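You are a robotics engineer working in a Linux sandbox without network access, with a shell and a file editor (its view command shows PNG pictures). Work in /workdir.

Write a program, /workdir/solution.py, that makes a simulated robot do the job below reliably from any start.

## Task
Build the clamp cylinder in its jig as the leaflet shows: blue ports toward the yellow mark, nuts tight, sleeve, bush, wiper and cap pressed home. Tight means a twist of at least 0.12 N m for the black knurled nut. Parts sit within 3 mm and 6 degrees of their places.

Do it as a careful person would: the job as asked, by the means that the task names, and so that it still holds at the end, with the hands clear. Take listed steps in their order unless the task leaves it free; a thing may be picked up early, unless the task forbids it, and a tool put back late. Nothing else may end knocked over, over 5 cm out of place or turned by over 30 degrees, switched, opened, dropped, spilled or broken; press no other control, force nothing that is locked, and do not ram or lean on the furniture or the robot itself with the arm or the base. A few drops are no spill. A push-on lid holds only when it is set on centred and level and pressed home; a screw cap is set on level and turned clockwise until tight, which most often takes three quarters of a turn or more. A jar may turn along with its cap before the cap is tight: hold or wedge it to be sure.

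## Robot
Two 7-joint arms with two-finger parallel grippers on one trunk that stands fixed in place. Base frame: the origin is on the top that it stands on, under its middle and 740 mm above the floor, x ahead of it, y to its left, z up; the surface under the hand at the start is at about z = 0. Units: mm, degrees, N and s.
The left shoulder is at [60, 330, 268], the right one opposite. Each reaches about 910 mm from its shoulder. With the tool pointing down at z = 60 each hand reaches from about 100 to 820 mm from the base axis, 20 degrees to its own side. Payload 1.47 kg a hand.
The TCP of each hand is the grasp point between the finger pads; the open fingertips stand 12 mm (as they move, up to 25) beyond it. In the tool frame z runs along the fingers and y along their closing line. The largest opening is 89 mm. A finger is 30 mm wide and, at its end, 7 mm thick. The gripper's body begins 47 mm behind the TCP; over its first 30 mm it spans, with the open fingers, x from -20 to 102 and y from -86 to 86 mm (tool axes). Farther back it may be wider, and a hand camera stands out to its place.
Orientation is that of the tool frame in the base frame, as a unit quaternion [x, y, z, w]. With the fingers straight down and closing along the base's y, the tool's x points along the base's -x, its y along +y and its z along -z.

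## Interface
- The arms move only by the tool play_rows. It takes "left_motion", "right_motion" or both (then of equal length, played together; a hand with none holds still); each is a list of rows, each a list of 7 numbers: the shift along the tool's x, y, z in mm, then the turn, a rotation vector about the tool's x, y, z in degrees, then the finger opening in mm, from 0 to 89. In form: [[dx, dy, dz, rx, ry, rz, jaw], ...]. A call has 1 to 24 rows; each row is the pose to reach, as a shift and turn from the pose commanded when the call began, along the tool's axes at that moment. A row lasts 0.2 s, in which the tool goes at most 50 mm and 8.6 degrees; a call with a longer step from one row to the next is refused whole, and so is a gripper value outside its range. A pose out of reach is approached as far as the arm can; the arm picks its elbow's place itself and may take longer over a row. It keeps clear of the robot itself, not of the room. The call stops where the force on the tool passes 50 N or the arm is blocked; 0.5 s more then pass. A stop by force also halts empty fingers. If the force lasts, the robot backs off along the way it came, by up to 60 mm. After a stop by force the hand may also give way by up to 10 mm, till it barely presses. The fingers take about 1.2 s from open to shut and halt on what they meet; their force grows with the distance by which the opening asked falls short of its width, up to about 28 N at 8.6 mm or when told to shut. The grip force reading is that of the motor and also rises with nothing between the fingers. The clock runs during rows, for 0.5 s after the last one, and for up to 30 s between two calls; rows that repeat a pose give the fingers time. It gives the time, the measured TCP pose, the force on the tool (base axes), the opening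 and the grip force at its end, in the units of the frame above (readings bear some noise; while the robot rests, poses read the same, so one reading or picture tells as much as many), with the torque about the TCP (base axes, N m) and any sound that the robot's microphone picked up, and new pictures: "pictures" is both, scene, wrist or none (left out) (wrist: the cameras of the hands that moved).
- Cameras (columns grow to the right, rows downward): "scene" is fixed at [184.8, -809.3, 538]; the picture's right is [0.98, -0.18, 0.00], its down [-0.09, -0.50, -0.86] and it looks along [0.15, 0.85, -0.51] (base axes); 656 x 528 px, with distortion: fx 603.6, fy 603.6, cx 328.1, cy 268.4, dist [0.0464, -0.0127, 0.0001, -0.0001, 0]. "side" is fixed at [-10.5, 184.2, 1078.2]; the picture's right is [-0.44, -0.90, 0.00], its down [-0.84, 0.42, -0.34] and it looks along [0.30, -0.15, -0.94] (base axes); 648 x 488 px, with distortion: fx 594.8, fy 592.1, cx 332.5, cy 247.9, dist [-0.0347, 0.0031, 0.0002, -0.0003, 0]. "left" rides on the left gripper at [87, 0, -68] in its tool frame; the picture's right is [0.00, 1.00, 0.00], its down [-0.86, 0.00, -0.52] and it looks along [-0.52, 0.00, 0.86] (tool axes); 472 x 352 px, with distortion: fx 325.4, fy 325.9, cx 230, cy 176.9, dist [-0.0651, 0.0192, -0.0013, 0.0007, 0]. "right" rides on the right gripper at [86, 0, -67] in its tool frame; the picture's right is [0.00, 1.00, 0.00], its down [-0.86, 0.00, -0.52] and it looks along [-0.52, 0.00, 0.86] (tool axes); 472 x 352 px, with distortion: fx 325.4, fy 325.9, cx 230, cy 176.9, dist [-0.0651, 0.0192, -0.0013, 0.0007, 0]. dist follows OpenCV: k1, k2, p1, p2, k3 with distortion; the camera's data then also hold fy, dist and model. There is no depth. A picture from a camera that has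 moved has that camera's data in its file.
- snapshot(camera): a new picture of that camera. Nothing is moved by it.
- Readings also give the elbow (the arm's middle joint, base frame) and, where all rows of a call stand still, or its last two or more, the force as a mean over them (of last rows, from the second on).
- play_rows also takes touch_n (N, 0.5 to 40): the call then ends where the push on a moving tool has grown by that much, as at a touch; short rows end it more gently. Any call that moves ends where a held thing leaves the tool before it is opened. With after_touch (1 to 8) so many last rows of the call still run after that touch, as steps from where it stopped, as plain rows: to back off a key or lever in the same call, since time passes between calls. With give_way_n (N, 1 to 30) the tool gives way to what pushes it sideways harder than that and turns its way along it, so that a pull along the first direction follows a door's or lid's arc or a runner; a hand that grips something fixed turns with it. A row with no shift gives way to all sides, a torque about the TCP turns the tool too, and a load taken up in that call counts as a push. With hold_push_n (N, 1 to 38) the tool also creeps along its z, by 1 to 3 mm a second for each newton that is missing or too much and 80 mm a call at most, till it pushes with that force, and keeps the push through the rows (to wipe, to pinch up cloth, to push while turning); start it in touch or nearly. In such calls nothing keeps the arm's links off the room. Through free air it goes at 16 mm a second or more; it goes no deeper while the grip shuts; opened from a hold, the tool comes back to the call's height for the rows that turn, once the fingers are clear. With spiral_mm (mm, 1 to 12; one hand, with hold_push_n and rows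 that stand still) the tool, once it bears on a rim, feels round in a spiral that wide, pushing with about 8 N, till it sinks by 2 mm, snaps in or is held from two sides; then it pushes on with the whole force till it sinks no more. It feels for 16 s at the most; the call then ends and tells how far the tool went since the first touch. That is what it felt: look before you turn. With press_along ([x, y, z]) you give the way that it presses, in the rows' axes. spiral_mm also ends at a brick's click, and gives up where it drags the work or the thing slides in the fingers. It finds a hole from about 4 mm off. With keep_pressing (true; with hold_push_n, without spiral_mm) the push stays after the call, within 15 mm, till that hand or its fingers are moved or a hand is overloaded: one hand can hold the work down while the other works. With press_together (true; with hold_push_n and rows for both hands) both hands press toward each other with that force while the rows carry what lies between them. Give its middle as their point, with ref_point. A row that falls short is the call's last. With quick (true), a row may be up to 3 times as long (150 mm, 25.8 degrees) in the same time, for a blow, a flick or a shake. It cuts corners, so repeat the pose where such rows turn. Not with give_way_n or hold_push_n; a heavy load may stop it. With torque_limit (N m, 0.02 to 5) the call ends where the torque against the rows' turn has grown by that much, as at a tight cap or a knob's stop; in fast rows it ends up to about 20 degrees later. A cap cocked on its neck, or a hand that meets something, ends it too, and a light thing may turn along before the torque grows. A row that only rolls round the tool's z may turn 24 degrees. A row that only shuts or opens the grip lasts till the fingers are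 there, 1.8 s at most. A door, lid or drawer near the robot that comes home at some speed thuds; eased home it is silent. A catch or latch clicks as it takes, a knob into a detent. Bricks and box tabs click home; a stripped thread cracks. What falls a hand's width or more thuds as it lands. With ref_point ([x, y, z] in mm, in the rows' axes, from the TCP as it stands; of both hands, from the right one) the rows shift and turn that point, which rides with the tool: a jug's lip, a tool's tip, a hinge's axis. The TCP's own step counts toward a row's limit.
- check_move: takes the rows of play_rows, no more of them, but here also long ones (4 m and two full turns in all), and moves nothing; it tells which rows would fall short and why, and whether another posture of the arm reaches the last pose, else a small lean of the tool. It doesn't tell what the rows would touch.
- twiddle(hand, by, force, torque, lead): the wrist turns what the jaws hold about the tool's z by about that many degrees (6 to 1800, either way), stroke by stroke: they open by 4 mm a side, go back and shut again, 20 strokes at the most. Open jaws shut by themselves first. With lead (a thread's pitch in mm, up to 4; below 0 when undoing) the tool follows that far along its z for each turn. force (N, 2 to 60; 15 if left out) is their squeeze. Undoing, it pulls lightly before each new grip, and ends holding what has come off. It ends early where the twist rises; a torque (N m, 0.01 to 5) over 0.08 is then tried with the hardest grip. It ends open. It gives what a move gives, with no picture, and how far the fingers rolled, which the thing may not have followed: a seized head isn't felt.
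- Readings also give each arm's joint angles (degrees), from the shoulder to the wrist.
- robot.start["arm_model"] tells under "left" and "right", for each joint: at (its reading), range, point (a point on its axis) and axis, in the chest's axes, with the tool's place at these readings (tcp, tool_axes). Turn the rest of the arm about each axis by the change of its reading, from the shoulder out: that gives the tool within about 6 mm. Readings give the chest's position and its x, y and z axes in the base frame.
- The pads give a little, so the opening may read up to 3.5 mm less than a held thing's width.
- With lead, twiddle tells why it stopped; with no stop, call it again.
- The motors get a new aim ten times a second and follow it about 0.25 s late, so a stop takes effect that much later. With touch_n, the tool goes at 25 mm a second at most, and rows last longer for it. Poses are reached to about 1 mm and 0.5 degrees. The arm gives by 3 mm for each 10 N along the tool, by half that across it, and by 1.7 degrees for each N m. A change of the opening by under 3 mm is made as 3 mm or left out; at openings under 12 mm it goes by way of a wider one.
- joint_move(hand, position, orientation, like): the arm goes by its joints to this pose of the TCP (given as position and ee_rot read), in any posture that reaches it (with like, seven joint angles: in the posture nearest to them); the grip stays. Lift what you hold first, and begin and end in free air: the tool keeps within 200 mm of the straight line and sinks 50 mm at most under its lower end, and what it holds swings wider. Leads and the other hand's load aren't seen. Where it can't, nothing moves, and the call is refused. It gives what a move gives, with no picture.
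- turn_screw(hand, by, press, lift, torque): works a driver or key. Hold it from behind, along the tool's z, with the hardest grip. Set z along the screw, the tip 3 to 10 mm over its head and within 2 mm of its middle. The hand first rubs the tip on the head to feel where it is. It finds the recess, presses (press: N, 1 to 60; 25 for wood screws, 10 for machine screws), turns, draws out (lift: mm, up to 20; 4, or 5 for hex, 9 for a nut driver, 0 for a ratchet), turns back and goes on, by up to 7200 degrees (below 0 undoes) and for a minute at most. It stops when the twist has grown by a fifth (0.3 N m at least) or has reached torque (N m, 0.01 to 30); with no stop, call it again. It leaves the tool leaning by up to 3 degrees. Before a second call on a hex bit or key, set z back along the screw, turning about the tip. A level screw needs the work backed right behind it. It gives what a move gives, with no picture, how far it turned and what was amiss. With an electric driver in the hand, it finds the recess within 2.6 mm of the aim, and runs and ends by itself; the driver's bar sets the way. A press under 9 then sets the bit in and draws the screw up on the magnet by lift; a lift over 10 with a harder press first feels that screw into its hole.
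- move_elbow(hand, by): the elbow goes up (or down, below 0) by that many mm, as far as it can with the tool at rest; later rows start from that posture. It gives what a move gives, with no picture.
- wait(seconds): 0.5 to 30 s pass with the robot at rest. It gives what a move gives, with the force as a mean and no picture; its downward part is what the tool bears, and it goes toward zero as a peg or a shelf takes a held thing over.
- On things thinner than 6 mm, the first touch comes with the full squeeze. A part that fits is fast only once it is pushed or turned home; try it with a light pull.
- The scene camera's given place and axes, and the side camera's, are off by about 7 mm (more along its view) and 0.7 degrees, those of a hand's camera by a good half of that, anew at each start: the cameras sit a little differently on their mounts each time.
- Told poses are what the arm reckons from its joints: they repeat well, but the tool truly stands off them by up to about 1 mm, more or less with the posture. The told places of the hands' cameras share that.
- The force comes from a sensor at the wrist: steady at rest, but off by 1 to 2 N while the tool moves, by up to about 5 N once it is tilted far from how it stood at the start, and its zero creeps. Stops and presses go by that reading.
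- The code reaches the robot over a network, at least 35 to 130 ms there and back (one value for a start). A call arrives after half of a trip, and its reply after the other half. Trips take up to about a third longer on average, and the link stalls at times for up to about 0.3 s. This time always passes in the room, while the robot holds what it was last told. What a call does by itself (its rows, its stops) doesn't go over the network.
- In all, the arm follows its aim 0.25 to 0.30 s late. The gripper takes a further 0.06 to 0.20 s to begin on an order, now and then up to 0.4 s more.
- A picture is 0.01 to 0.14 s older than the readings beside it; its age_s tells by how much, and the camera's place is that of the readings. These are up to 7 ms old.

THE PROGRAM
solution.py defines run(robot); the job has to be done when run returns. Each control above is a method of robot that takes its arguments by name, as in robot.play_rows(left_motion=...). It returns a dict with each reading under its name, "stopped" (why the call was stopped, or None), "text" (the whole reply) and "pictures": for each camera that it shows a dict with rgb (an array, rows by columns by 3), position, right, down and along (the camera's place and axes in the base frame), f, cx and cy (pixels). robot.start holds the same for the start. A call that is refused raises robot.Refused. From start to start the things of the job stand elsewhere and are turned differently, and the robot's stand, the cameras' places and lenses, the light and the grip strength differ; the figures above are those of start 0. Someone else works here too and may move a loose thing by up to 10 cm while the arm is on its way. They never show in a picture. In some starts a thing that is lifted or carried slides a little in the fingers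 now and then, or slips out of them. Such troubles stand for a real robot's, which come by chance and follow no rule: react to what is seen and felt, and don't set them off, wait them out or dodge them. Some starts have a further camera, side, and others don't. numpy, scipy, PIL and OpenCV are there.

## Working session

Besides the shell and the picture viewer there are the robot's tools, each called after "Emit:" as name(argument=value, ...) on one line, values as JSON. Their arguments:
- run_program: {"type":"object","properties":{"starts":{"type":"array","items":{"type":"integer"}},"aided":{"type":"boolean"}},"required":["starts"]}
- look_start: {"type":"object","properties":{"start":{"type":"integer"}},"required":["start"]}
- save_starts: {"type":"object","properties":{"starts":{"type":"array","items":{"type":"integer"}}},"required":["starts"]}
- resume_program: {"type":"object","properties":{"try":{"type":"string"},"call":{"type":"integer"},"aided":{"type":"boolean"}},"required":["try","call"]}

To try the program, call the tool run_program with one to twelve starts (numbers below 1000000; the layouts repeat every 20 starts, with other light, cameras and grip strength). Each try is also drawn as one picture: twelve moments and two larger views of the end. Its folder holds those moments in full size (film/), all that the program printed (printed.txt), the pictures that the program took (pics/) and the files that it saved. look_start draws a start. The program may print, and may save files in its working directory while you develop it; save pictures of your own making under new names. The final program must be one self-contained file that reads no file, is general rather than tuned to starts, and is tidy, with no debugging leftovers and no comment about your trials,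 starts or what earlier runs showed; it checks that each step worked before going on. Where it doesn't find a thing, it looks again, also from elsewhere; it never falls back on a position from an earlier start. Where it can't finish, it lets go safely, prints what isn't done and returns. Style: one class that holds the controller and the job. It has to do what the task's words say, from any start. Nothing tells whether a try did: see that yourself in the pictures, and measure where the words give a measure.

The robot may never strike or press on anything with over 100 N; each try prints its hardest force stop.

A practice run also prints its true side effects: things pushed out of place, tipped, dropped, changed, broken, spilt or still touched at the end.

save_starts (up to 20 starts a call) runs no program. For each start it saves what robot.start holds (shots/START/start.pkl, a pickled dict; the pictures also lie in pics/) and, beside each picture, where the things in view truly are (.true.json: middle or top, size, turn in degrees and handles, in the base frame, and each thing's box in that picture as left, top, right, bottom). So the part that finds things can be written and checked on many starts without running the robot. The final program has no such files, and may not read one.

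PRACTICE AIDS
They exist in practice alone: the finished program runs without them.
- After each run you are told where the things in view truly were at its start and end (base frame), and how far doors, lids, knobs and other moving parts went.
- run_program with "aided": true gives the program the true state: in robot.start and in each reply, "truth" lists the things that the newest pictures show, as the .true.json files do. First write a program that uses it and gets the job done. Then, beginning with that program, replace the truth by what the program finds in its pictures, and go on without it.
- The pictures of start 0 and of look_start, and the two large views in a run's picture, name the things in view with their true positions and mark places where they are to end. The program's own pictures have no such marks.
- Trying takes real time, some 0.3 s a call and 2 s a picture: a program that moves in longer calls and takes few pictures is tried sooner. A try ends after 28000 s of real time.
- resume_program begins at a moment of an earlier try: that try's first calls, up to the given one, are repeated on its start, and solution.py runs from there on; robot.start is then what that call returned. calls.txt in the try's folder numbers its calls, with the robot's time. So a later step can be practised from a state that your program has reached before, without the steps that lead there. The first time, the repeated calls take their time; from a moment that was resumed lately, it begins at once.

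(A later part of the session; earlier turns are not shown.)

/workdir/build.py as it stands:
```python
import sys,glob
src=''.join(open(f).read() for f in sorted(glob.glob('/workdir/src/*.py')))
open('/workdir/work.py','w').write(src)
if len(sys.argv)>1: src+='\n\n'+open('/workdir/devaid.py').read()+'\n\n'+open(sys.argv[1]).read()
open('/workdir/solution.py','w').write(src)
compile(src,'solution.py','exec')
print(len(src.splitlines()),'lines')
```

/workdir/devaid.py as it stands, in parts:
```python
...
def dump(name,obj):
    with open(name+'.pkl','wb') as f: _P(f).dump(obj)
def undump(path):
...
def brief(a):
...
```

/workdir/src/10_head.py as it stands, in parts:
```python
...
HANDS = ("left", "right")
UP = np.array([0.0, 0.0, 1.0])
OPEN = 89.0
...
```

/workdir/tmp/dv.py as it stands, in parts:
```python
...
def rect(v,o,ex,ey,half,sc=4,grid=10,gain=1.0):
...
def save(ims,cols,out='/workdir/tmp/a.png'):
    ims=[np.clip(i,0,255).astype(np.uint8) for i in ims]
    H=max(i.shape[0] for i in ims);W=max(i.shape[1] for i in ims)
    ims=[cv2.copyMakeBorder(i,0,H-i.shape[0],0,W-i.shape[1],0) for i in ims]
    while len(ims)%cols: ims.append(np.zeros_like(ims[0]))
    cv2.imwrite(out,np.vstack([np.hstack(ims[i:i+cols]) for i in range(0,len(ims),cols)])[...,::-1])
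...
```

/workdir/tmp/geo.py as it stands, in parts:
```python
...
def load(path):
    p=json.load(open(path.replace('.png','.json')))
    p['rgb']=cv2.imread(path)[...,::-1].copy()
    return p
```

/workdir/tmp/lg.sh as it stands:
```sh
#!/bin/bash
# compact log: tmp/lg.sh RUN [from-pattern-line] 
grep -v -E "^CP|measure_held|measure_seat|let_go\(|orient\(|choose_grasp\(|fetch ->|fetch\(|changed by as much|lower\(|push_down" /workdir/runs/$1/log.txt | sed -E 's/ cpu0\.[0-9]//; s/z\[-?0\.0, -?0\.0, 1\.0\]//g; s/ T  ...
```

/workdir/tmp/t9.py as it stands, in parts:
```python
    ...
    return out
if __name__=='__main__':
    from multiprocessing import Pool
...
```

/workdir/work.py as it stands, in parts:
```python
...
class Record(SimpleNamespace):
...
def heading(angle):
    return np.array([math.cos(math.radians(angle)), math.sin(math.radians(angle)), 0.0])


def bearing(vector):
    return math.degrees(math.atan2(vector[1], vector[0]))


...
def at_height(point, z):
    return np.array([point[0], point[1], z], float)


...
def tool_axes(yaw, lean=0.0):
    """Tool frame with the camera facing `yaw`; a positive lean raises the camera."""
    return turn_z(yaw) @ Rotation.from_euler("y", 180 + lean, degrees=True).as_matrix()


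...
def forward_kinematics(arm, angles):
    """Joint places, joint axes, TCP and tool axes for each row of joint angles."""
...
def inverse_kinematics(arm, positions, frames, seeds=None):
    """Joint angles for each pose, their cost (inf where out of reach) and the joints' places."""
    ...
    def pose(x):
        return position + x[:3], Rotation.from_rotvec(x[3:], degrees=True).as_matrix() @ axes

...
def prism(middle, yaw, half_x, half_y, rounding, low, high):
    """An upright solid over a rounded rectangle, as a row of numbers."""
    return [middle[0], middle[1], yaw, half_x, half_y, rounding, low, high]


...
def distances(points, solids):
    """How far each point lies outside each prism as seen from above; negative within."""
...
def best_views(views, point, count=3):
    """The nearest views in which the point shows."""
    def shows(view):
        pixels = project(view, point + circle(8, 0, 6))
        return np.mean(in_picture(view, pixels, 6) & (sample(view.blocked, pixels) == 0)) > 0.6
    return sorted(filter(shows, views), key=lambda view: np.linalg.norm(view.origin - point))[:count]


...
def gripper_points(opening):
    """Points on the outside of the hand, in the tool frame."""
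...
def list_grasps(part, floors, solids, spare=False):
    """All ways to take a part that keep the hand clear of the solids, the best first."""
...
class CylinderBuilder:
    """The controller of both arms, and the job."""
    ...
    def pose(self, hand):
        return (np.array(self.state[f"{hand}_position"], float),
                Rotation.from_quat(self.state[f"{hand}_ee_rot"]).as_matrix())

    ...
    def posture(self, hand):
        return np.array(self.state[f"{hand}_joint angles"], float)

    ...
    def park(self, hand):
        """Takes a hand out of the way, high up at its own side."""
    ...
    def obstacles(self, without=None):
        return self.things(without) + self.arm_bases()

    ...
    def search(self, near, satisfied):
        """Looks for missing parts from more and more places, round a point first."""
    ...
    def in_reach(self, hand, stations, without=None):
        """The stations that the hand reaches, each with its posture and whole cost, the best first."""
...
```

View /workdir/runs/040_start10/film.png

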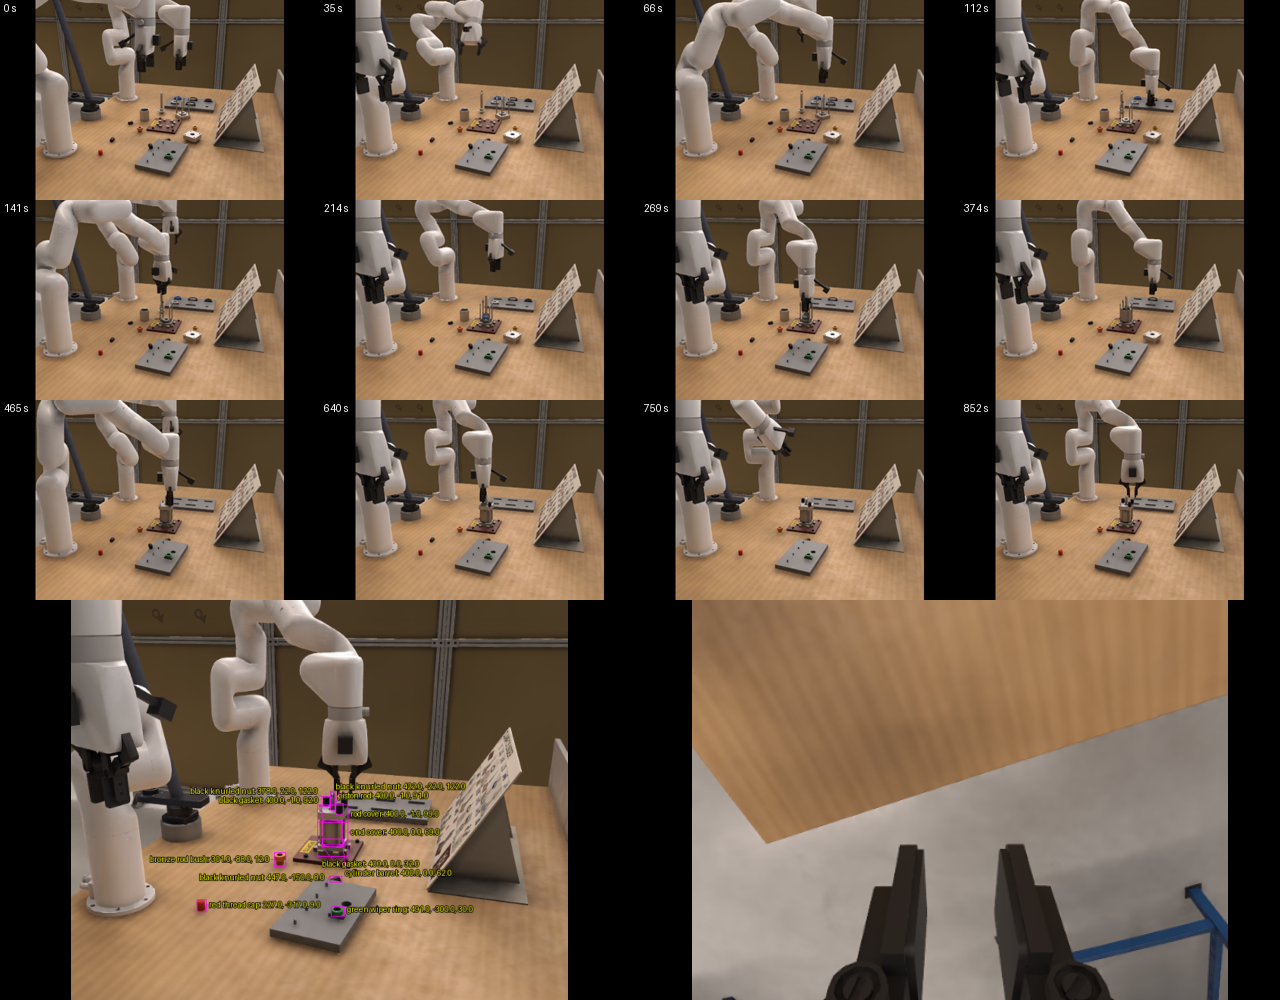

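```bash
cd /workdir && tmp/lg.sh 040_start17 | awk '/install\(rod cover\)/{f=1} f' | head -34; python3 - <<'EOF'
import pickle,numpy as np
d=pickle.load(open('/workdir/shots/0/start.pkl','rb'))
for h in('left','right'):
    m=d['arm_model'][h]; print(h,{k:np.round(v,2).tolist() for k,v in m.items()})
EOF
```

```text
install(rod cover) t384
look_at([458.3 -56.2 19.1], 230) t384
look 52 left gasket[-0.7, 0.4, 92.0]t0 gasket[-0.7, 0.4, 32.0]t0
look_at -> view52
measure True rod cover@[429.9 -55.9 14.5] 
choose_grasp -> grasp(right yaw178 lean0 aside0 d6.5 o70 c0.0)
pick(rod cover@[429.9 -55.9 14.5] , grasp(right yaw178 lean0 aside0 d6.5 o70 c0.0)) t388
look 53 right gasket[-0.7, 0.4, 92.0]t0 gasket[-0.7, 0.4, 32.0]t0
measure True rod cover@[429.4 -55.1 14.7] 
look 54 right gasket[-0.7, 0.4, 92.0]t0 gasket[-0.7, 0.4, 32.0]t0
measure True rod cover@[429.4 -55.1 14.7] 
feel->True to [429.4 -55.1 35.2] t 403.8 [429.8 -54.4 37.5] e [0.4 0.7 2.3] F [0.6, 0.8, 2.7] w 70.3 
pick -> True
insert(rod cover) t407
look 55 right gasket[-0.7, 0.4, 92.0]t0 gasket[-0.7, 0.4, 32.0]t0
feel->True to [349.6 199.2 118.9] t 420.3 [349.4 199.2 118.6] e [-0.2 0. -0.3] F [0.1, -0.2, 0.6] w 49.6 
lower -> -0.31
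let_go -> rod cover@[349.5 199.6 96.2] 
look 56 right 
insert -> True
install(nut) t424
choose_grasp -> grasp(right yaw166 lean0 aside6 d6.1 o28 c0.6)
pick(nut@[252.4 148.4 8.1] z[0.97, -0.24, 0.0], grasp(right yaw166 lean0 aside6 d6.1 o28 c0.6)) t424
look 57 right 
measure True nut@[252.2 148.7 7.7] z[0.97, -0.24, 0.01]
look 58 right 
measure True nut@[252.4 148.5 8. ] z[0.97, -0.23, 0.0]
feel->True to [246.5 149.9 27.1] t 434.0 [246.9 149.6 27.3] e [ 0.4 -0.3 0.2] F [0.3, -0.1, 0.3] w 28.3 
pick -> True
insert(nut) t437
look 59 right 
feel->True to [385. 164.3 129.5] t 445.5 [385.2 164.5 129.4] e [ 0.2 0.2 -0.1] F [-0.4, 0.5, 0.4] w 16.0 
lower -> -0.09
feel->True to [385. 164.3 147.5] t 446.9 [385.2 164.1 147.8] e [ 0.2 -0.2 0.3] F [-0.6, 0.5, 0.2] w 16.0 Traceback (most recent call last):
  File "<stdin>", line 4, in <module>
    return _wrapfunc(a, 'round', decimals=decimals, out=out)
    return _wrapit(obj, method, *args, **kwds)
    result = getattr(arr, method)(*args, **kwds)
numpy._core._exceptions._UFuncOutputCastingError: Cannot cast ufunc 'multiply' output from dtype('float64') to dtype('bool') with casting rule 'same_kind'
```

```bash
cd /workdir/tmp && python3 - <<'EOF'
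from dv import *
import pickle
d=pickle.load(open('/workdir/shots/0/start.pkl','rb'))
for h in('left','right'):
    m=d['arm_model'][h]; print(h,m)
ims=[]
for k in (52,53,54,55):
    d=undump(f'/workdir/runs/040_start17/v/{k:03d}.pkl'); v=d['view']; ims.append(v.image[::-1,::-1])
    print(k,v.time,v.opening,[(t['centre'],t['yaw'],t['tilt']) for t in v.truth if t['name']=='rod cover'])
save(ims,2)
EOF
grep -n " 40[0-9]\.[0-9] s\| 39[0-9]\.[0-9] s" ../runs/040_start17/calls.txt; ls ../runs/040_start17/film; cat ../runs/040_start17/printed.txt
```

```text
left {'at': [79.01, -51.57, -44.34, 128.86, -33.27, 92.7, -134.0], 'range': [[-175.0, 175.0], [-116.0, 118.0], [-175.0, 175.0], [-3.0, 181.0], [-175.0, 175.0], [-95.0, 178.0], [-175.0, 175.0]], 'point': [[60.0, 330.0, 0.0], [60.0, 330.0, 0.0], [16.2, 555.3, 182.2], [56.7, 539.4, 211.6], [322.9, 325.0, 292.2], [322.9, 325.0, 292.2], [375.7, 270.4, 195.1]], 'axis': [[0.0, 0.0, -1.0], [0.9817, 0.1906, 0.0], [0.1493, -0.769, -0.6216], [0.6193, 0.5628, -0.5475], [-0.694, 0.7185, -0.0463], [0.7193, 0.6947, 0.0005], [0.0002, -0.0009, 1.0]], 'slides': [False, False, False, False, False, False, False], 'tcp': [375.6, 270.5, 45.3], 'tool_axes': [[-1.0, -0.0001, 0.0002], [-0.0001, 1.0, 0.0009], [-0.0002, 0.0009, -1.0]]}
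right {'at': [42.52, -13.59, -4.18, 117.7, -0.99, 75.87, -141.27], 'range': [[-175.0, 175.0], [-116.0, 118.0], [-175.0, 175.0], [-3.0, 181.0], [-175.0, 175.0], [-95.0, 178.0], [-175.0, 175.0]], 'point': [[60.0, -330.0, 0.0], [60.0, -330.0, 0.0], [9.3, -376.5, 284.8], [49.4, -344.9, 297.1], [324.2, -126.5, 288.6], [324.2, -126.5, 288.6], [383.4, -79.0, 191.5]], 'axis': [[0.0, 0.0, 1.0], [-0.6759, 0.737, 0.0], [-0.1732, -0.1588, 0.972], [-0.6218, 0.783, 0.0171], [0.7567, 0.6063, -0.2444], [-0.6252, 0.7804, 0.0003], [-0.0005, 0.0001, -1.0]], 'slides': [False, False, False, False, False, False, False], 'tcp': [383.4, -79.0, 41.7], 'tool_axes': [[-1.0, 0.0005, 0.0005], [0.0005, 1.0, 0.0001], [-0.0005, 0.0001, -1.0]]}
52 388.5 88.8 [([430.0, -55.0, 14.0], -2.0, 0)]
53 399.4 69.7 [([430.0, -55.0, 14.0], -2.0, 0)]
54 400.7 69.7 [([417.0, -121.0, 14.0], 9.0, 0)]
55 414.0 49.6 [([417.0, -122.0, 14.0], 10.0, 0)]
267:267 390.0 s play_rows
268:268 393.0 s joint_move
269:269 397.0 s joint_move
270:270 398.2 s play_rows
271:271 399.4 s play_rows
272:272 399.4 s snapshot
273:273 400.7 s play_rows
274:274 400.7 s snapshot
275:275 401.8 s play_rows
276:276 403.8 s play_rows
277:277 405.2 s play_rows
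278:278 406.0 s play_rows
279:279 407.0 s play_rows
280:280 408.6 s play_rows
00_0s.png
01_34s.png
02_56s.png
03_109s.png
04_160s.png
05_225s.png
06_282s.png
07_388s.png
08_538s.png
09_710s.png
10_793s.png
11_893s.png
FAIL t 892.6 13 Unfinished('no way was found to take hold of the nut') 
```

View /workdir/tmp/a.png

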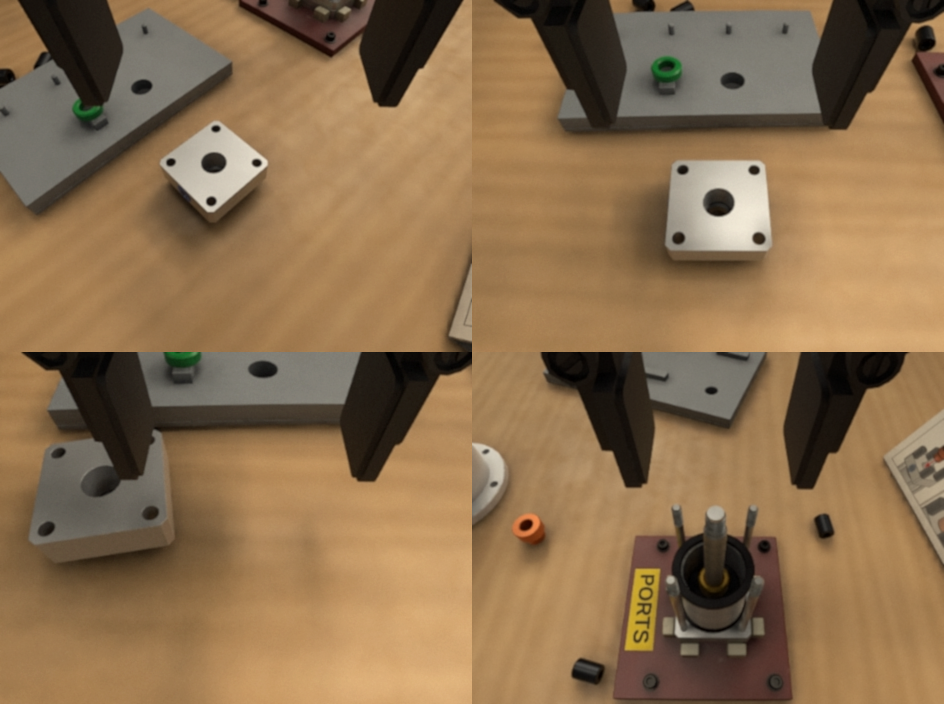

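```bash
cd /workdir/tmp && cat > vw.py <<'EOF'
from dv import *
def V(run,k): return undump(f'/workdir/runs/{run}/v/{k:03d}.pkl')
def allv(run,tag):
    import re
    out=[]
    for f in sorted(glob.glob(f'/workdir/runs/{run}/v/*.pkl')):
        d=undump(f)
        if re.search(tag,d['view'].tag): out.append(d)
    return out
def gam(v,g=0.75): return (255*(np.clip(v.image,0,255)/255)**g)[::-1,::-1].astype(np.uint8).copy()
def lab(im,t): im=np.ascontiguousarray(im); cv2.putText(im,t,(3,12),0,0.45,(0,255,255),1); return im
if __name__=='__main__':
    run=sys.argv[1]; ks=[int(a) for a in sys.argv[2:]]
    save([lab(gam(V(run,k)['view']),str(k)) for k in ks],min(len(ks),3 if len(ks)!=4 else 2))
EOF
python3 vw.py 040_start10 18 22 26 30 34 38 42 47 51 55 59 67
```

```text
(no output)
```

View /workdir/tmp/a.png

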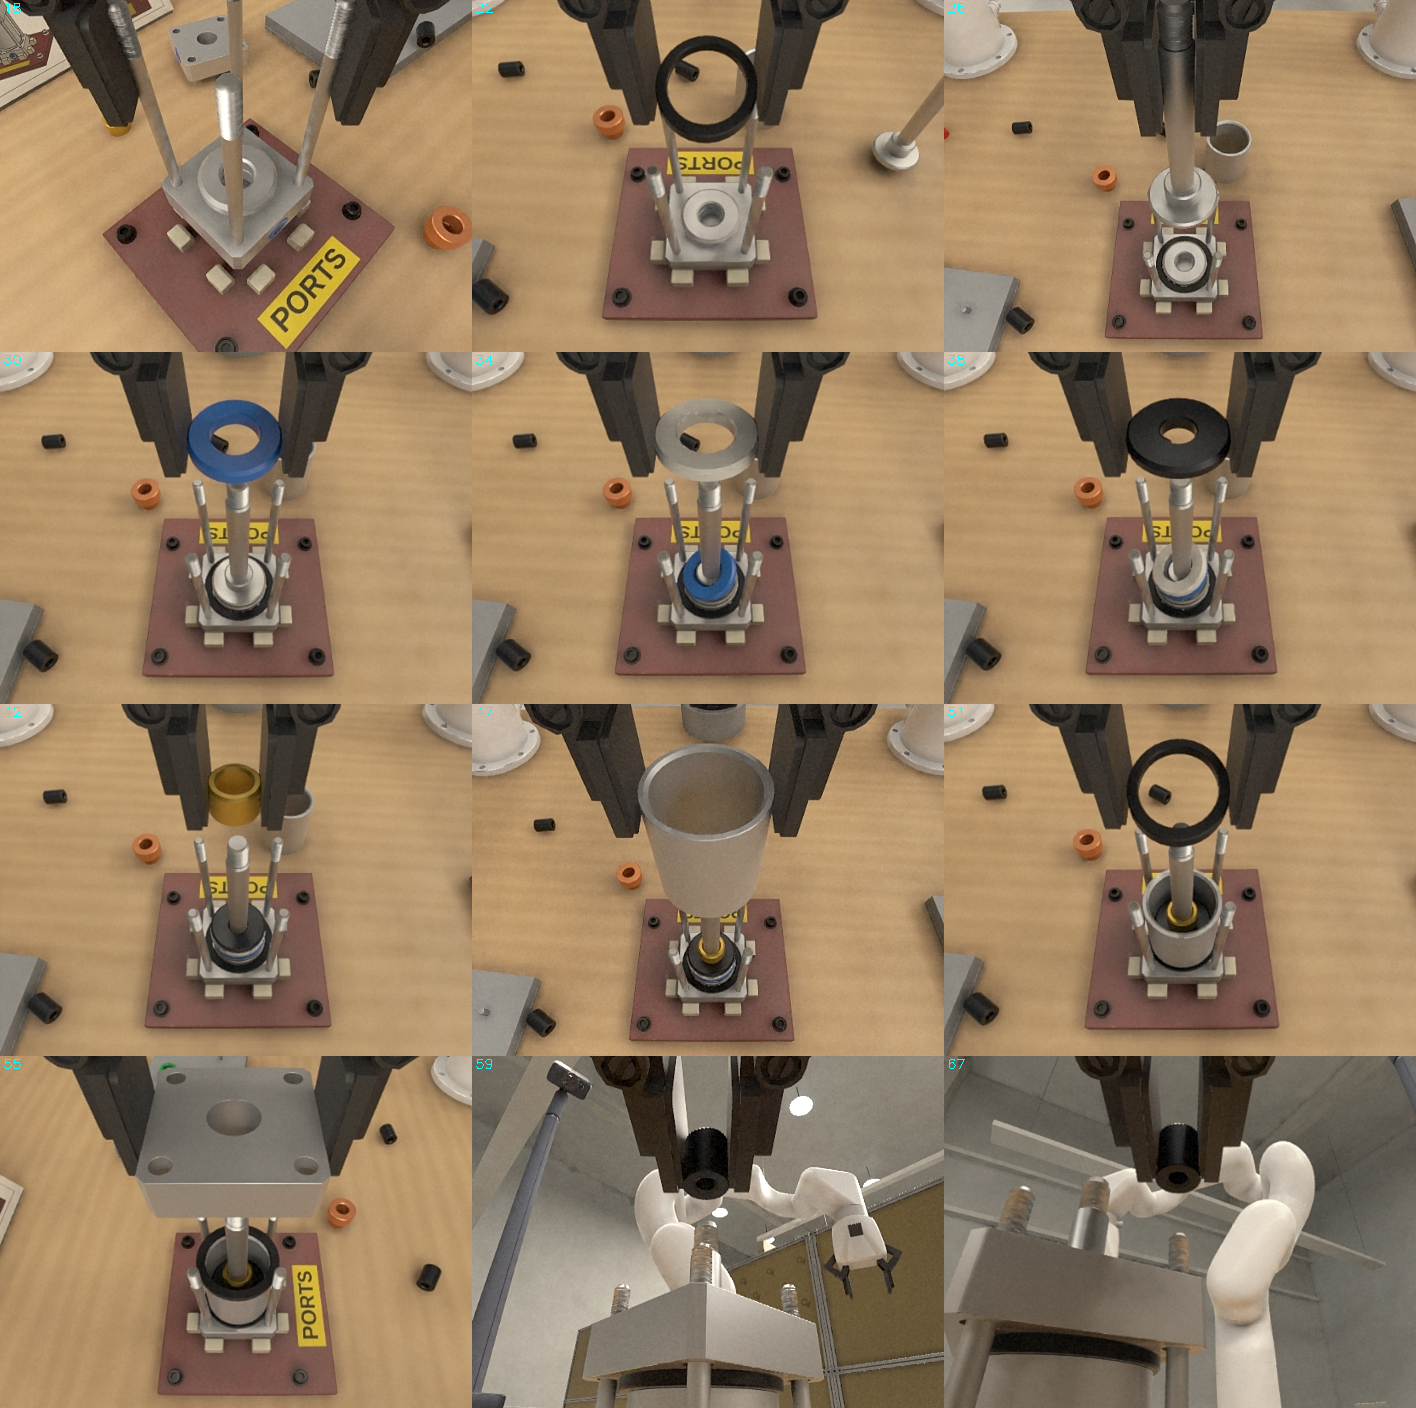

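```bash
cd /workdir/tmp && cat > off.py <<'EOF'
from vw import *
import re
class FakeRobot:
    class Refused(Exception): pass
    start={}
def cps(run): return [(m.group(1),int(m.group(2))) for m in re.finditer(r'^CP (.*) call (\d+)',open(f'/workdir/runs/{run}/log.txt').read(),re.M)]
def load(run,call=None):
    call=call or cps(run)[-1][1]
    b=CylinderBuilder.__new__(CylinderBuilder); vars(b).update(undump(f'/workdir/runs/{run}/cp_{call}.pkl')); b.views=undump(f'/workdir/runs/{run}/views.pkl'); b.robot=FakeRobot(); return b
def topmap(b,c,half=120,sc=3,z=10):
    vs=best_views(b.views,at_height(c,z),2)
    ims=[]
    for v in vs:
        im=rect(v,at_height(c,z),(0,-1,0),(1,0,0),half,sc,0)
        A,B=np.meshgrid(np.arange(-half,half,1/sc),np.arange(half,-half,-1/sc)); P=np.array([c[0]+B,c[1]-A]).transpose(1,2,0)
        for s in b.obstacles()[1:]:
            if distances(np.array(c),[s])[0]<1.5*half:
                m=(distances(P,[s])[...,0]<0).astype(np.uint8); cs,_=cv2.findContours(m,cv2.RETR_LIST,cv2.CHAIN_APPROX_NONE); cv2.drawContours(im,cs,-1,(0,255,0),1)
        ims.append(im)
    return ims
EOF
python3 - <<'EOF'
from off import *
ims=[]
for run in ('040_start10','040_start17'):
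    b=load(run); p=[p for p in b.loose if p.name=='nut'][0]
    ims+=topmap(b,p.position,110,2.5)
    for spare in (False,True):
        G=list_grasps(p,b.furniture.floors,b.obstacles(p),spare)
        print(run,spare,len(G),[brief(g) for g in G[:3]])
        print('  reach',[len(b.in_reach(h,G,p)) for h in HANDS])
save(ims,2)
EOF
```

```text
040_start10 False 0 []
  reach [0, 0]
040_start10 True 0 []
  reach [0, 0]
040_start17 False 0 []
  reach [0, 0]
040_start17 True 0 []
  reach [0, 0]
```

View /workdir/tmp/a.png

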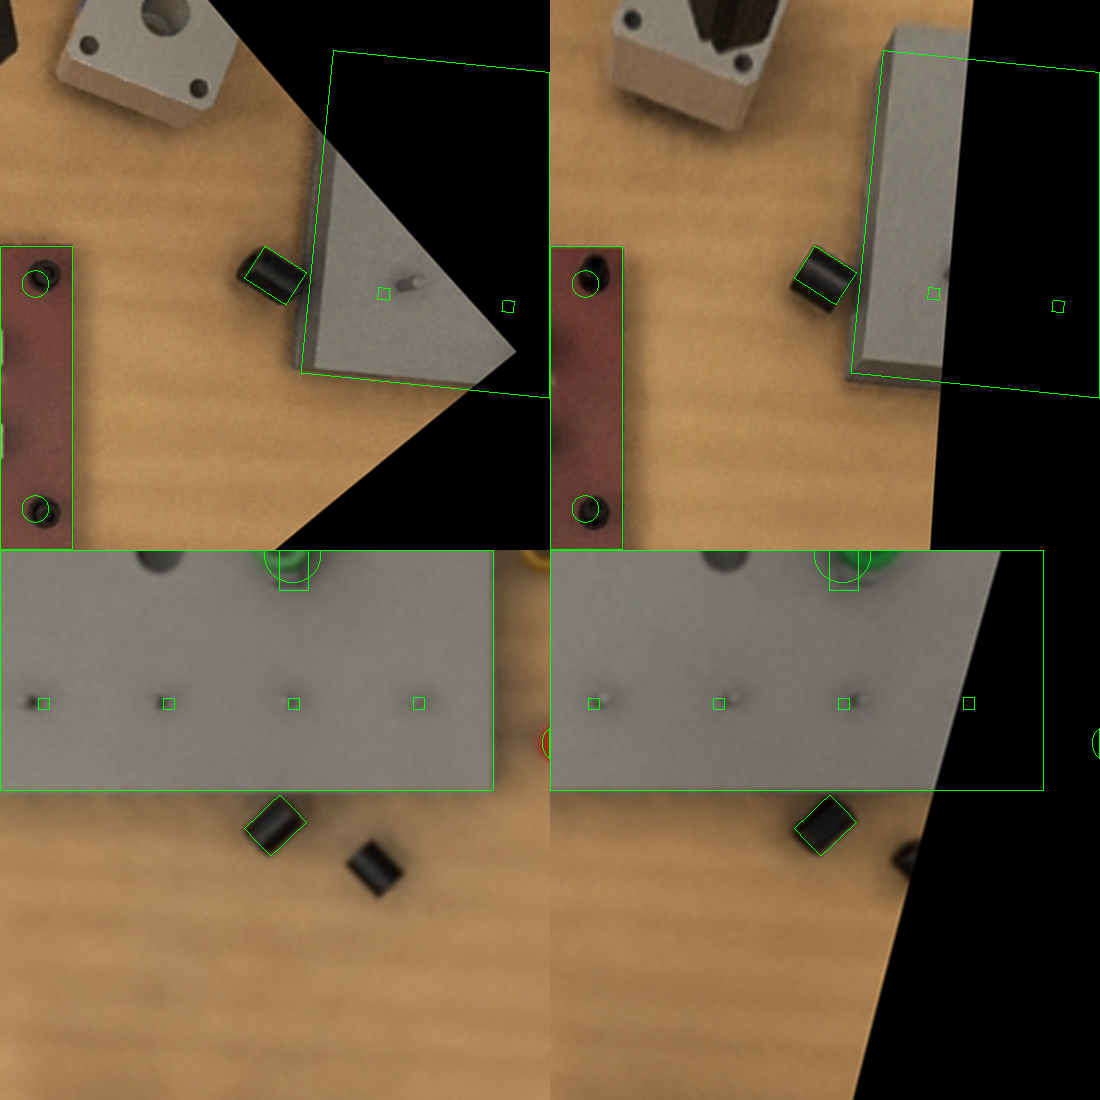

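```bash
cd /workdir
cat > tmp/e3.py <<'EOF'
def run(robot):
    b=CylinderBuilder(robot); rng=np.random.default_rng(int(abs(robot.start['left_position'][0])*10+abs(robot.start['right_position'][1])*1000))
    out=[]
    def jm(hand,p,R,a):
        a0=b.posture(hand); o=b.posture(HANDS[1-HANDS.index(hand)]); txt=''
        try:
            r=b.call('joint_move',hand=hand,position=list(map(float,p)),orientation=Rotation.from_matrix(R).as_quat().tolist(),like=a.tolist()); ok=True; txt=r['stopped']
        except robot.Refused as e: ok=False; txt=str(e)
        b.aim[hand]=b.pose(hand)
        out.append((hand,a0,a,b.posture(hand),o,ok,txt,p,R)); return ok
    b.furniture.floors=[prism((0,0),0,5000,5000,0,0,0)]
    for hand in HANDS:
        other=HANDS[1-HANDS.index(hand)]; b.park(other); arm=b.arms[hand]; n=0
        while n<70:
            kind=rng.integers(4); lean=rng.choice([0,0,15,-15,30,-30,-40,50])
            if kind==0: p=at_height(arm.point[0],0)+heading(rng.uniform(-90,90))*rng.uniform(90,260)
            elif kind==1: p=at_height(b.arms[other].point[0],0)+heading(rng.uniform(-60,90)*np.sign(arm.point[0,1]))*rng.uniform(110,300)
            elif kind==2: p=np.array([rng.uniform(300,450),rng.uniform(-200,200),0]); lean=rng.choice([90,-90,60,75,-60,100])
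            else: p=np.array([rng.uniform(100,260),rng.uniform(-250,250),0])
            if p[0]<90: continue
            R=tool_axes(rng.uniform(0,360),lean); p[2]=rng.uniform(145,200)-(gripper_points(OPEN)@R[2]).min()
            a,c,_=inverse_kinematics(arm,p[None],R[None])
            if not c[0]<4: continue
            n+=1
            # approach in steps from a neutral pose
            q=at_height(arm.point[0],330)+heading(bearing(p-arm.point[0]))*380
            Rq=tool_axes(bearing(np.cross(R[:,1],UP)),0); aq,cq,_=inverse_kinematics(arm,q[None],Rq[None],a)
            if np.isfinite(cq[0]): jm(hand,q,Rq,aq[0])
            jm(hand,p,R,a[0])
        b.parked.discard(hand)
    dump('jm',dict(out=out,arms=b.arms)); print(len(out),sum(o[5] for o in out))
EOF
python3 build.py tmp/e3.py
```

```text
1955 lines
```

Emit:
run_program(starts=[10,15,16,17])

```text
start 10: the program ran to its end; ended at 705 s after 281 calls; force stops 0; side effects: none; picture: runs/041_start10/film.png
truly, at the start (base frame, mm): end cover middle [452.0, 128.0, 59.0], turned 139.0 degrees; piston rod middle [331.0, 156.0, 64.0], turned -71.0 degrees; black gasket middle [462.0, 361.0, 28.0], turned -88.0 degrees; black gasket middle [465.0, 277.0, 28.0], turned -88.0 degrees; blue piston seal middle [372.0, 358.0, 29.0], turned -88.0 degrees; white guide ring middle [375.0, 274.0, 29.0], turned -88.0 degrees; dark piston plate middle [552.0, 364.0, 29.0], turned -88.0 degrees; cylinder barrel middle [275.0, 46.0, 28.0], turned -5.0 degrees; rod cover middle [542.0, -100.0, 14.0], turned 158.0 degrees; brass cushion sleeve middle [536.0, 8.0, 7.0], turned -136.0 degrees; bronze rod bush middle [301.0, -88.0, 12.0], turned -131.0 degrees; green wiper ring middle [491.0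, -300.0, 30.0], turned -96.0 degrees; red thread cap middle [227.0, -317.0, 9.0], turned -56.0 degrees; black knurled nut middle [228.0, -24.0, 8.0], turned -36.0 degrees; black knurled nut middle [447.0, -150.0, 8.0], turned 141.0 degrees; black knurled nut middle [405.0, -247.0, 26.0], turned 114.0 degrees
truly, at the end (base frame, mm): end cover middle [452.0, 128.0, 59.0], turned 139.0 degrees; piston rod middle [331.0, 156.0, 64.0], turned -71.0 degrees; black gasket middle [462.0, 361.0, 28.0], turned -88.0 degrees; black gasket middle [465.0, 277.0, 28.0], turned -88.0 degrees; blue piston seal middle [372.0, 358.0, 29.0], turned -88.0 degrees; white guide ring middle [375.0, 274.0, 29.0], turned -88.0 degrees; dark piston plate middle [552.0, 364.0, 29.0], turned -88.0 degrees; cylinder barrel middle [275.0, 46.0, 28.0], turned -5.0 degrees; rod cover middle [542.0, -100.0, 14.0], turned 158.0 degrees; brass cushion sleeve middle [536.0, 8.0, 7.0], turned -136.0 degrees; bronze rod bush middle [301.0, -88.0, 12.0], turned -131.0 degrees; green wiper ring middle [491.0, -300.0, 30.0], turned -96.0 degrees; red thread cap middle [227.0, -317.0, 9.0], turned -56.0 degrees; black knurled nut middle [228.0, -24.0, 8.0], turned -36.0 degrees; black knurled nut middle [447.0, -150.0, 8.0], turned 141.0 degrees; black knurled nut middle [405.0, -247.0, 26.0], turned 114.0 degrees
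278 244

start 15: the program ran to its end; ended at 699 s after 281 calls; force stops 0; side effects: none; picture: runs/041_start15/film.png
truly, at the start (base frame, mm): end cover middle [511.0, 224.0, 59.0], turned 7.0 degrees; piston rod middle [181.0, 388.0, 64.0], turned 173.0 degrees; black gasket middle [434.0, 445.0, 28.0], turned -113.0 degrees; black gasket middle [402.0, 368.0, 28.0], turned -113.0 degrees; blue piston seal middle [351.0, 480.0, 29.0], turned -113.0 degrees; white guide ring middle [319.0, 402.0, 29.0], turned -113.0 degrees; dark piston plate middle [517.0, 410.0, 29.0], turned -113.0 degrees; cylinder barrel middle [178.0, 103.0, 28.0], turned 38.0 degrees; rod cover middle [323.0, -179.0, 14.0], turned -103.0 degrees; brass cushion sleeve middle [362.0, -17.0, 7.0], turned 60.0 degrees; bronze rod bush middle [412.0, 223.0, 12.0], turned -70.0 degrees; green wiper ring middle [492.0, -182.0, 30.0], turned -80.0 degrees; red thread cap middle [289.0, -309.0, 9.0], turned -129.0 degrees; black knurled nut middle [242.0, 197.0, 8.0], turned -5.0 degrees; black knurled nut middle [434.0, -176.0, 26.0], turned -15.0 degrees; black knurled nut middle [275.0, 24.0, 8.0], turned -6.0 degrees
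truly, at the end (base frame, mm): end cover middle [511.0, 224.0, 59.0], turned 7.0 degrees; piston rod middle [181.0, 388.0, 64.0], turned 173.0 degrees; black gasket middle [434.0, 445.0, 28.0], turned -113.0 degrees; black gasket middle [402.0, 368.0, 28.0], turned -113.0 degrees; blue piston seal middle [351.0, 480.0, 29.0], turned -113.0 degrees; white guide ring middle [319.0, 402.0, 29.0], turned -113.0 degrees; dark piston plate middle [517.0, 410.0, 29.0], turned -113.0 degrees; cylinder barrel middle [178.0, 103.0, 28.0], turned 38.0 degrees; rod cover middle [323.0, -179.0, 14.0], turned -103.0 degrees; brass cushion sleeve middle [362.0, -17.0, 7.0], turned 60.0 degrees; bronze rod bush middle [412.0, 223.0, 12.0], turned -70.0 degrees; green wiper ring middle [492.0, -182.0, 30.0], turned -80.0 degrees; red thread cap middle [289.0, -309.0, 9.0], turned -129.0 degrees; black knurled nut middle [242.0, 197.0, 8.0], turned -5.0 degrees; black knurled nut middle [434.0, -176.0, 26.0], turned -15.0 degrees; black knurled nut middle [275.0, 24.0, 8.0], turned -6.0 degrees
278 247

start 16: the program ran to its end; ended at 678 s after 278 calls; force stops 0; side effects: none; picture: runs/041_start16/film.png
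truly, at the start (base frame, mm): end cover middle [345.0, 29.0, 59.0], turned 146.0 degrees; piston rod middle [451.0, 28.0, 64.0], turned 172.0 degrees; black gasket middle [397.0, 276.0, 28.0], turned -68.0 degrees; black gasket middle [428.0, 198.0, 28.0], turned -68.0 degrees; blue piston seal middle [313.0, 243.0, 29.0], turned -68.0 degrees; white guide ring middle [344.0, 165.0, 29.0], turned -68.0 degrees; dark piston plate middle [480.0, 309.0, 29.0], turned -68.0 degrees; cylinder barrel middle [529.0, -95.0, 28.0], turned -33.0 degrees; rod cover middle [242.0, -193.0, 14.0], turned -94.0 degrees; brass cushion sleeve middle [257.0, -432.0, 7.0], turned -45.0 degrees; bronze rod bush middle [397.0, -540.0, 12.0], turned 140.0 degrees; green wiper ring middle [400.0, -417.0, 30.0], turned -91.0 degrees; red thread cap middle [504.0, -274.0, 9.0], turned -58.0 degrees; black knurled nut middle [381.0, -230.0, 8.0], turned -159.0 degrees; black knurled nut middle [308.0, -311.0, 26.0], turned -1.0 degrees; black knurled nut middle [244.0, -96.0, 8.0], turned -142.0 degrees
truly, at the end (base frame, mm): end cover middle [345.0, 29.0, 59.0], turned 146.0 degrees; piston rod middle [451.0, 28.0, 64.0], turned 172.0 degrees; black gasket middle [397.0, 276.0, 28.0], turned -68.0 degrees; black gasket middle [428.0, 198.0, 28.0], turned -68.0 degrees; blue piston seal middle [313.0, 243.0, 29.0], turned -68.0 degrees; white guide ring middle [344.0, 165.0, 29.0], turned -68.0 degrees; dark piston plate middle [480.0, 309.0, 29.0], turned -68.0 degrees; cylinder barrel middle [529.0, -95.0, 28.0], turned -33.0 degrees; rod cover middle [242.0, -193.0, 14.0], turned -94.0 degrees; brass cushion sleeve middle [257.0, -432.0, 7.0], turned -45.0 degrees; bronze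 rod bush middle [397.0, -540.0, 12.0], turned 140.0 degrees; green wiper ring middle [400.0, -417.0, 30.0], turned -91.0 degrees; red thread cap middle [504.0, -274.0, 9.0], turned -58.0 degrees; black knurled nut middle [381.0, -230.0, 8.0], turned -159.0 degrees; black knurled nut middle [308.0, -311.0, 26.0], turned -1.0 degrees; black knurled nut middle [244.0, -96.0, 8.0], turned -142.0 degrees
276 232

start 17: the program ran to its end; ended at 640 s after 279 calls; force stops 0; side effects: none; picture: runs/041_start17/film.png
truly, at the start (base frame, mm): end cover middle [344.0, 361.0, 59.0], turned 43.0 degrees; piston rod middle [481.0, 411.0, 64.0], turned -92.0 degrees; black gasket middle [291.0, 588.0, 28.0], turned -111.0 degrees; black gasket middle [262.0, 510.0, 28.0], turned -111.0 degrees; blue piston seal middle [207.0, 620.0, 29.0], turned -111.0 degrees; white guide ring middle [178.0, 541.0, 29.0], turned -111.0 degrees; dark piston plate middle [376.0, 557.0, 29.0], turned -111.0 degrees; cylinder barrel middle [429.0, -168.0, 28.0], turned -96.0 degrees; rod cover middle [430.0, -55.0, 14.0], turned -2.0 degrees; brass cushion sleeve middle [323.0, -192.0, 7.0], turned 149.0 degrees; bronze rod bush middle [174.0, 272.0, 12.0], turned -105.0 degrees; green wiper ring middle [320.0, -90.0, 30.0], turned -90.0 degrees; red thread cap middle [244.0, -197.0, 9.0], turned -141.0 degrees; black knurled nut middle [459.0, 283.0, 8.0], turned 107.0 degrees; black knurled nut middle [211.0, -83.0, 8.0], turned 37.0 degrees; black knurled nut middle [194.0, -123.0, 8.0], turned -46.0 degrees
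truly, at the end (base frame, mm): end cover middle [344.0, 361.0, 59.0], turned 43.0 degrees; piston rod middle [481.0, 411.0, 64.0], turned -92.0 degrees; black gasket middle [291.0, 588.0, 28.0], turned -111.0 degrees; black gasket middle [262.0, 510.0, 28.0], turned -111.0 degrees; blue piston seal middle [207.0, 620.0, 29.0], turned -111.0 degrees; white guide ring middle [178.0, 541.0, 29.0], turned -111.0 degrees; dark piston plate middle [376.0, 557.0, 29.0], turned -111.0 degrees; cylinder barrel middle [429.0, -168.0, 28.0], turned -96.0 degrees; rod cover middle [430.0, -55.0, 14.0], turned -2.0 degrees; brass cushion sleeve middle [323.0, -192.0, 7.0], turned 149.0 degrees; bronze rod bush middle [174.0, 272.0, 12.0], turned -105.0 degrees; green wiper ring middle [320.0, -90.0, 30.0], turned -90.0 degrees; red thread cap middle [244.0, -197.0, 9.0], turned -141.0 degrees; black knurled nut middle [459.0, 283.0, 8.0], turned 107.0 degrees; black knurled nut middle [211.0, -83.0, 8.0], turned 37.0 degrees; black knurled nut middle [194.0, -123.0, 8.0], turned -46.0 degrees
277 237
```

```bash
cd /workdir/tmp && cat > t14.py <<'EOF'
from dv import *
from collections import Counter as C
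rows=[]
def segd(P,a,b):
    ab=b-a; t=np.clip(((P-a)@ab)/(ab@ab+1e-9),0,1); return np.linalg.norm(P-a-t[:,None]*ab,axis=1).min()
def line(a,b,n=8): return a+np.linspace(0,1,n)[:,None]*(b-a)
G=gripper_points(OPEN)[::3]
def feats(arm,oarm,a,o):
    pl,ax,tcp,tool=[x[0] for x in forward_kinematics(arm,a[None])]
    op,oax,otcp,otool=[x[0] for x in forward_kinematics(oarm,o[None])]
    H=G[G[:,2]>-160]@tool.T+tcp
    W=np.vstack([line(pl[6],tcp-150*tool[:,2],4),line(pl[6],pl[6]-97*tool[:,2],4),[pl[5]]])
    F=line(pl[3],pl[4])
    col=(at_height(pl[0],0),pl[0]); ocol=(at_height(op[0],0),op[0])
    oth=[ocol,(op[0],op[2]),(op[2],op[3]),(op[3],op[4]),(op[4],op[6]),(op[6],otcp)]
    return [segd(H,*col),segd(W,*col),segd(H,pl[0],pl[2]),segd(W,pl[0],pl[2]),segd(H,pl[3],pl[4]),min(segd(H,*s) for s in oth),min(segd(np.vstack([W,F]),*s) for s in oth),segd(H,np.array([0,0,0.]),np.array([0,0,268.])),segd(W,np.array([0,0,0.]),np.array([0,0,268.]))]
for f in sorted(glob.glob('../runs/041*/jm.pkl')):
    d=undump(f)
    for hand,a0,a,a1,o,ok,txt,p,R in d['out']:
        arm=d['arms'][hand]; oarm=d['arms'][HANDS[1-HANDS.index(hand)]]
        e=feats(arm,oarm,a,o); path=np.min([feats(arm,oarm,x,o) for x in np.linspace(a0,a,7)],0)
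        rows.append((ok,txt,hand,a0,a,a1,e,path,p,R))
pickle.dump(rows,open('jm.pkl','wb'))
print(C((r[0],str(r[1])[:60]) for r in rows))
np.set_printoptions(precision=0,suppress=True,linewidth=200)
E=np.array([r[6] for r in rows]); ok=np.array([r[0] for r in rows])
print('Hcol Wcol Hup Wup Hfore Hoth Woth Htr Wtr')
for q in (0,1,3): print('ok pct',q,np.percentile(E[ok],q,axis=0))
dev=np.array([np.abs(r[5]-r[4]).max() for r in rows]); print('posture dev pct',np.percentile(dev[ok],[50,90,99,100]))
EOF
python3 t14.py
```

```text
Counter({(True, 'None'): 960, (False, 'it found no way there; nothing moved'): 149})
Hcol Wcol Hup Wup Hfore Hoth Woth Htr Wtr
ok pct 0 [ 52. 138.  56. 138.  28.  75. 116.   9.  71.]
ok pct 1 [ 73. 161.  74. 161.  67. 111. 184.  39. 115.]
ok pct 3 [ 93. 184. 100. 184.  88. 132. 217.  66. 145.]
posture dev pct [  2.   4.   7. 179.]
```

```bash
cd /workdir/tmp && python3 - <<'EOF'
import pickle,numpy as np
rows=pickle.load(open('jm.pkl','rb'))
np.set_printoptions(precision=0,suppress=True,linewidth=200)
E=np.array([r[6] for r in rows]); ok=np.array([r[0] for r in rows]); P=np.array([r[7] for r in rows])
dev=np.array([np.abs(r[5]-r[4]).max() for r in rows]); good=ok&(dev<15)
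print('deviating',(ok&~good).sum())
for k,n in enumerate('Hcol Wcol Hup Wup Hfore Hoth Woth Htr Wtr'.split()):
    bins=[0,40,50,60,70,80,90,100,110,120,140,160,180,200]
    print(n,' '.join(f'{lo}:{(good&(E[:,k]>=lo)&(E[:,k]<hi)).sum()}/{((E[:,k]>=lo)&(E[:,k]<hi)).sum()}' for lo,hi in zip(bins,bins[1:])))
expl=(E[:,0]<85)|(E[:,2]<85)|(E[:,4]<70)|(E[:,5]<105)|(E[:,6]<150)
print('explained',(expl&~good).sum(),'lost',(expl&good).sum(),'unexplained',(~expl&~good).sum())
for r,x in zip(rows,~expl&~good):
    if x: print(r[2][0],'ok' if r[0] else '',r[8],r[4],'d',np.abs(r[4]-r[3]).max().round(),r[6][[0,2,4,5,6,7,8]],'path',r[7][[0,2,4,5,6]])
EOF
```

```text
deviating 4
Hcol 0:0/19 40:0/8 50:5/16 60:3/5 70:14/14 80:7/7 90:4/4 100:12/12 110:13/13 120:30/30 140:29/29 160:25/25 180:11/12
Wcol 0:0/1 40:0/0 50:0/0 60:0/0 70:0/0 80:0/0 90:0/0 100:0/4 110:0/2 120:1/9 140:7/24 160:16/22 180:28/33
Hup 0:0/16 40:0/9 50:4/15 60:3/4 70:9/10 80:10/12 90:3/3 100:15/15 110:8/8 120:35/35 140:27/27 160:27/27 180:13/14
Wup 0:0/1 40:0/0 50:0/0 60:0/0 70:0/0 80:0/0 90:0/0 100:0/4 110:0/2 120:1/9 140:7/24 160:15/21 180:29/34
Hfore 0:1/1 40:4/6 50:4/4 60:5/5 70:7/9 80:13/18 90:535/636 100:387/430 110:0/0 120:0/0 140:0/0 160:0/0 180:0/0
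Hoth 0:0/17 40:0/3 50:0/12 60:0/8 70:1/7 80:3/17 90:3/12 100:3/12 110:4/11 120:30/36 140:30/32 160:69/72 180:66/66
Woth 0:0/5 40:0/0 50:0/2 60:0/2 70:0/2 80:0/4 90:0/5 100:0/4 110:1/7 120:0/10 140:1/25 160:5/17 180:12/30
Htr 0:11/14 40:5/6 50:7/7 60:13/13 70:17/17 80:23/25 90:34/34 100:35/38 110:29/30 120:86/104 140:68/81 160:63/74 180:38/56
Wtr 0:0/0 40:0/0 50:0/1 60:0/1 70:1/1 80:2/2 90:2/2 100:2/2 110:5/5 120:10/12 140:25/25 160:27/31 180:14/22
explained 123 lost 50 unexplained 30Traceback (most recent call last):
  File "<stdin>", line 13, in <module>
TypeError: list indices must be integers or slices, not list
```

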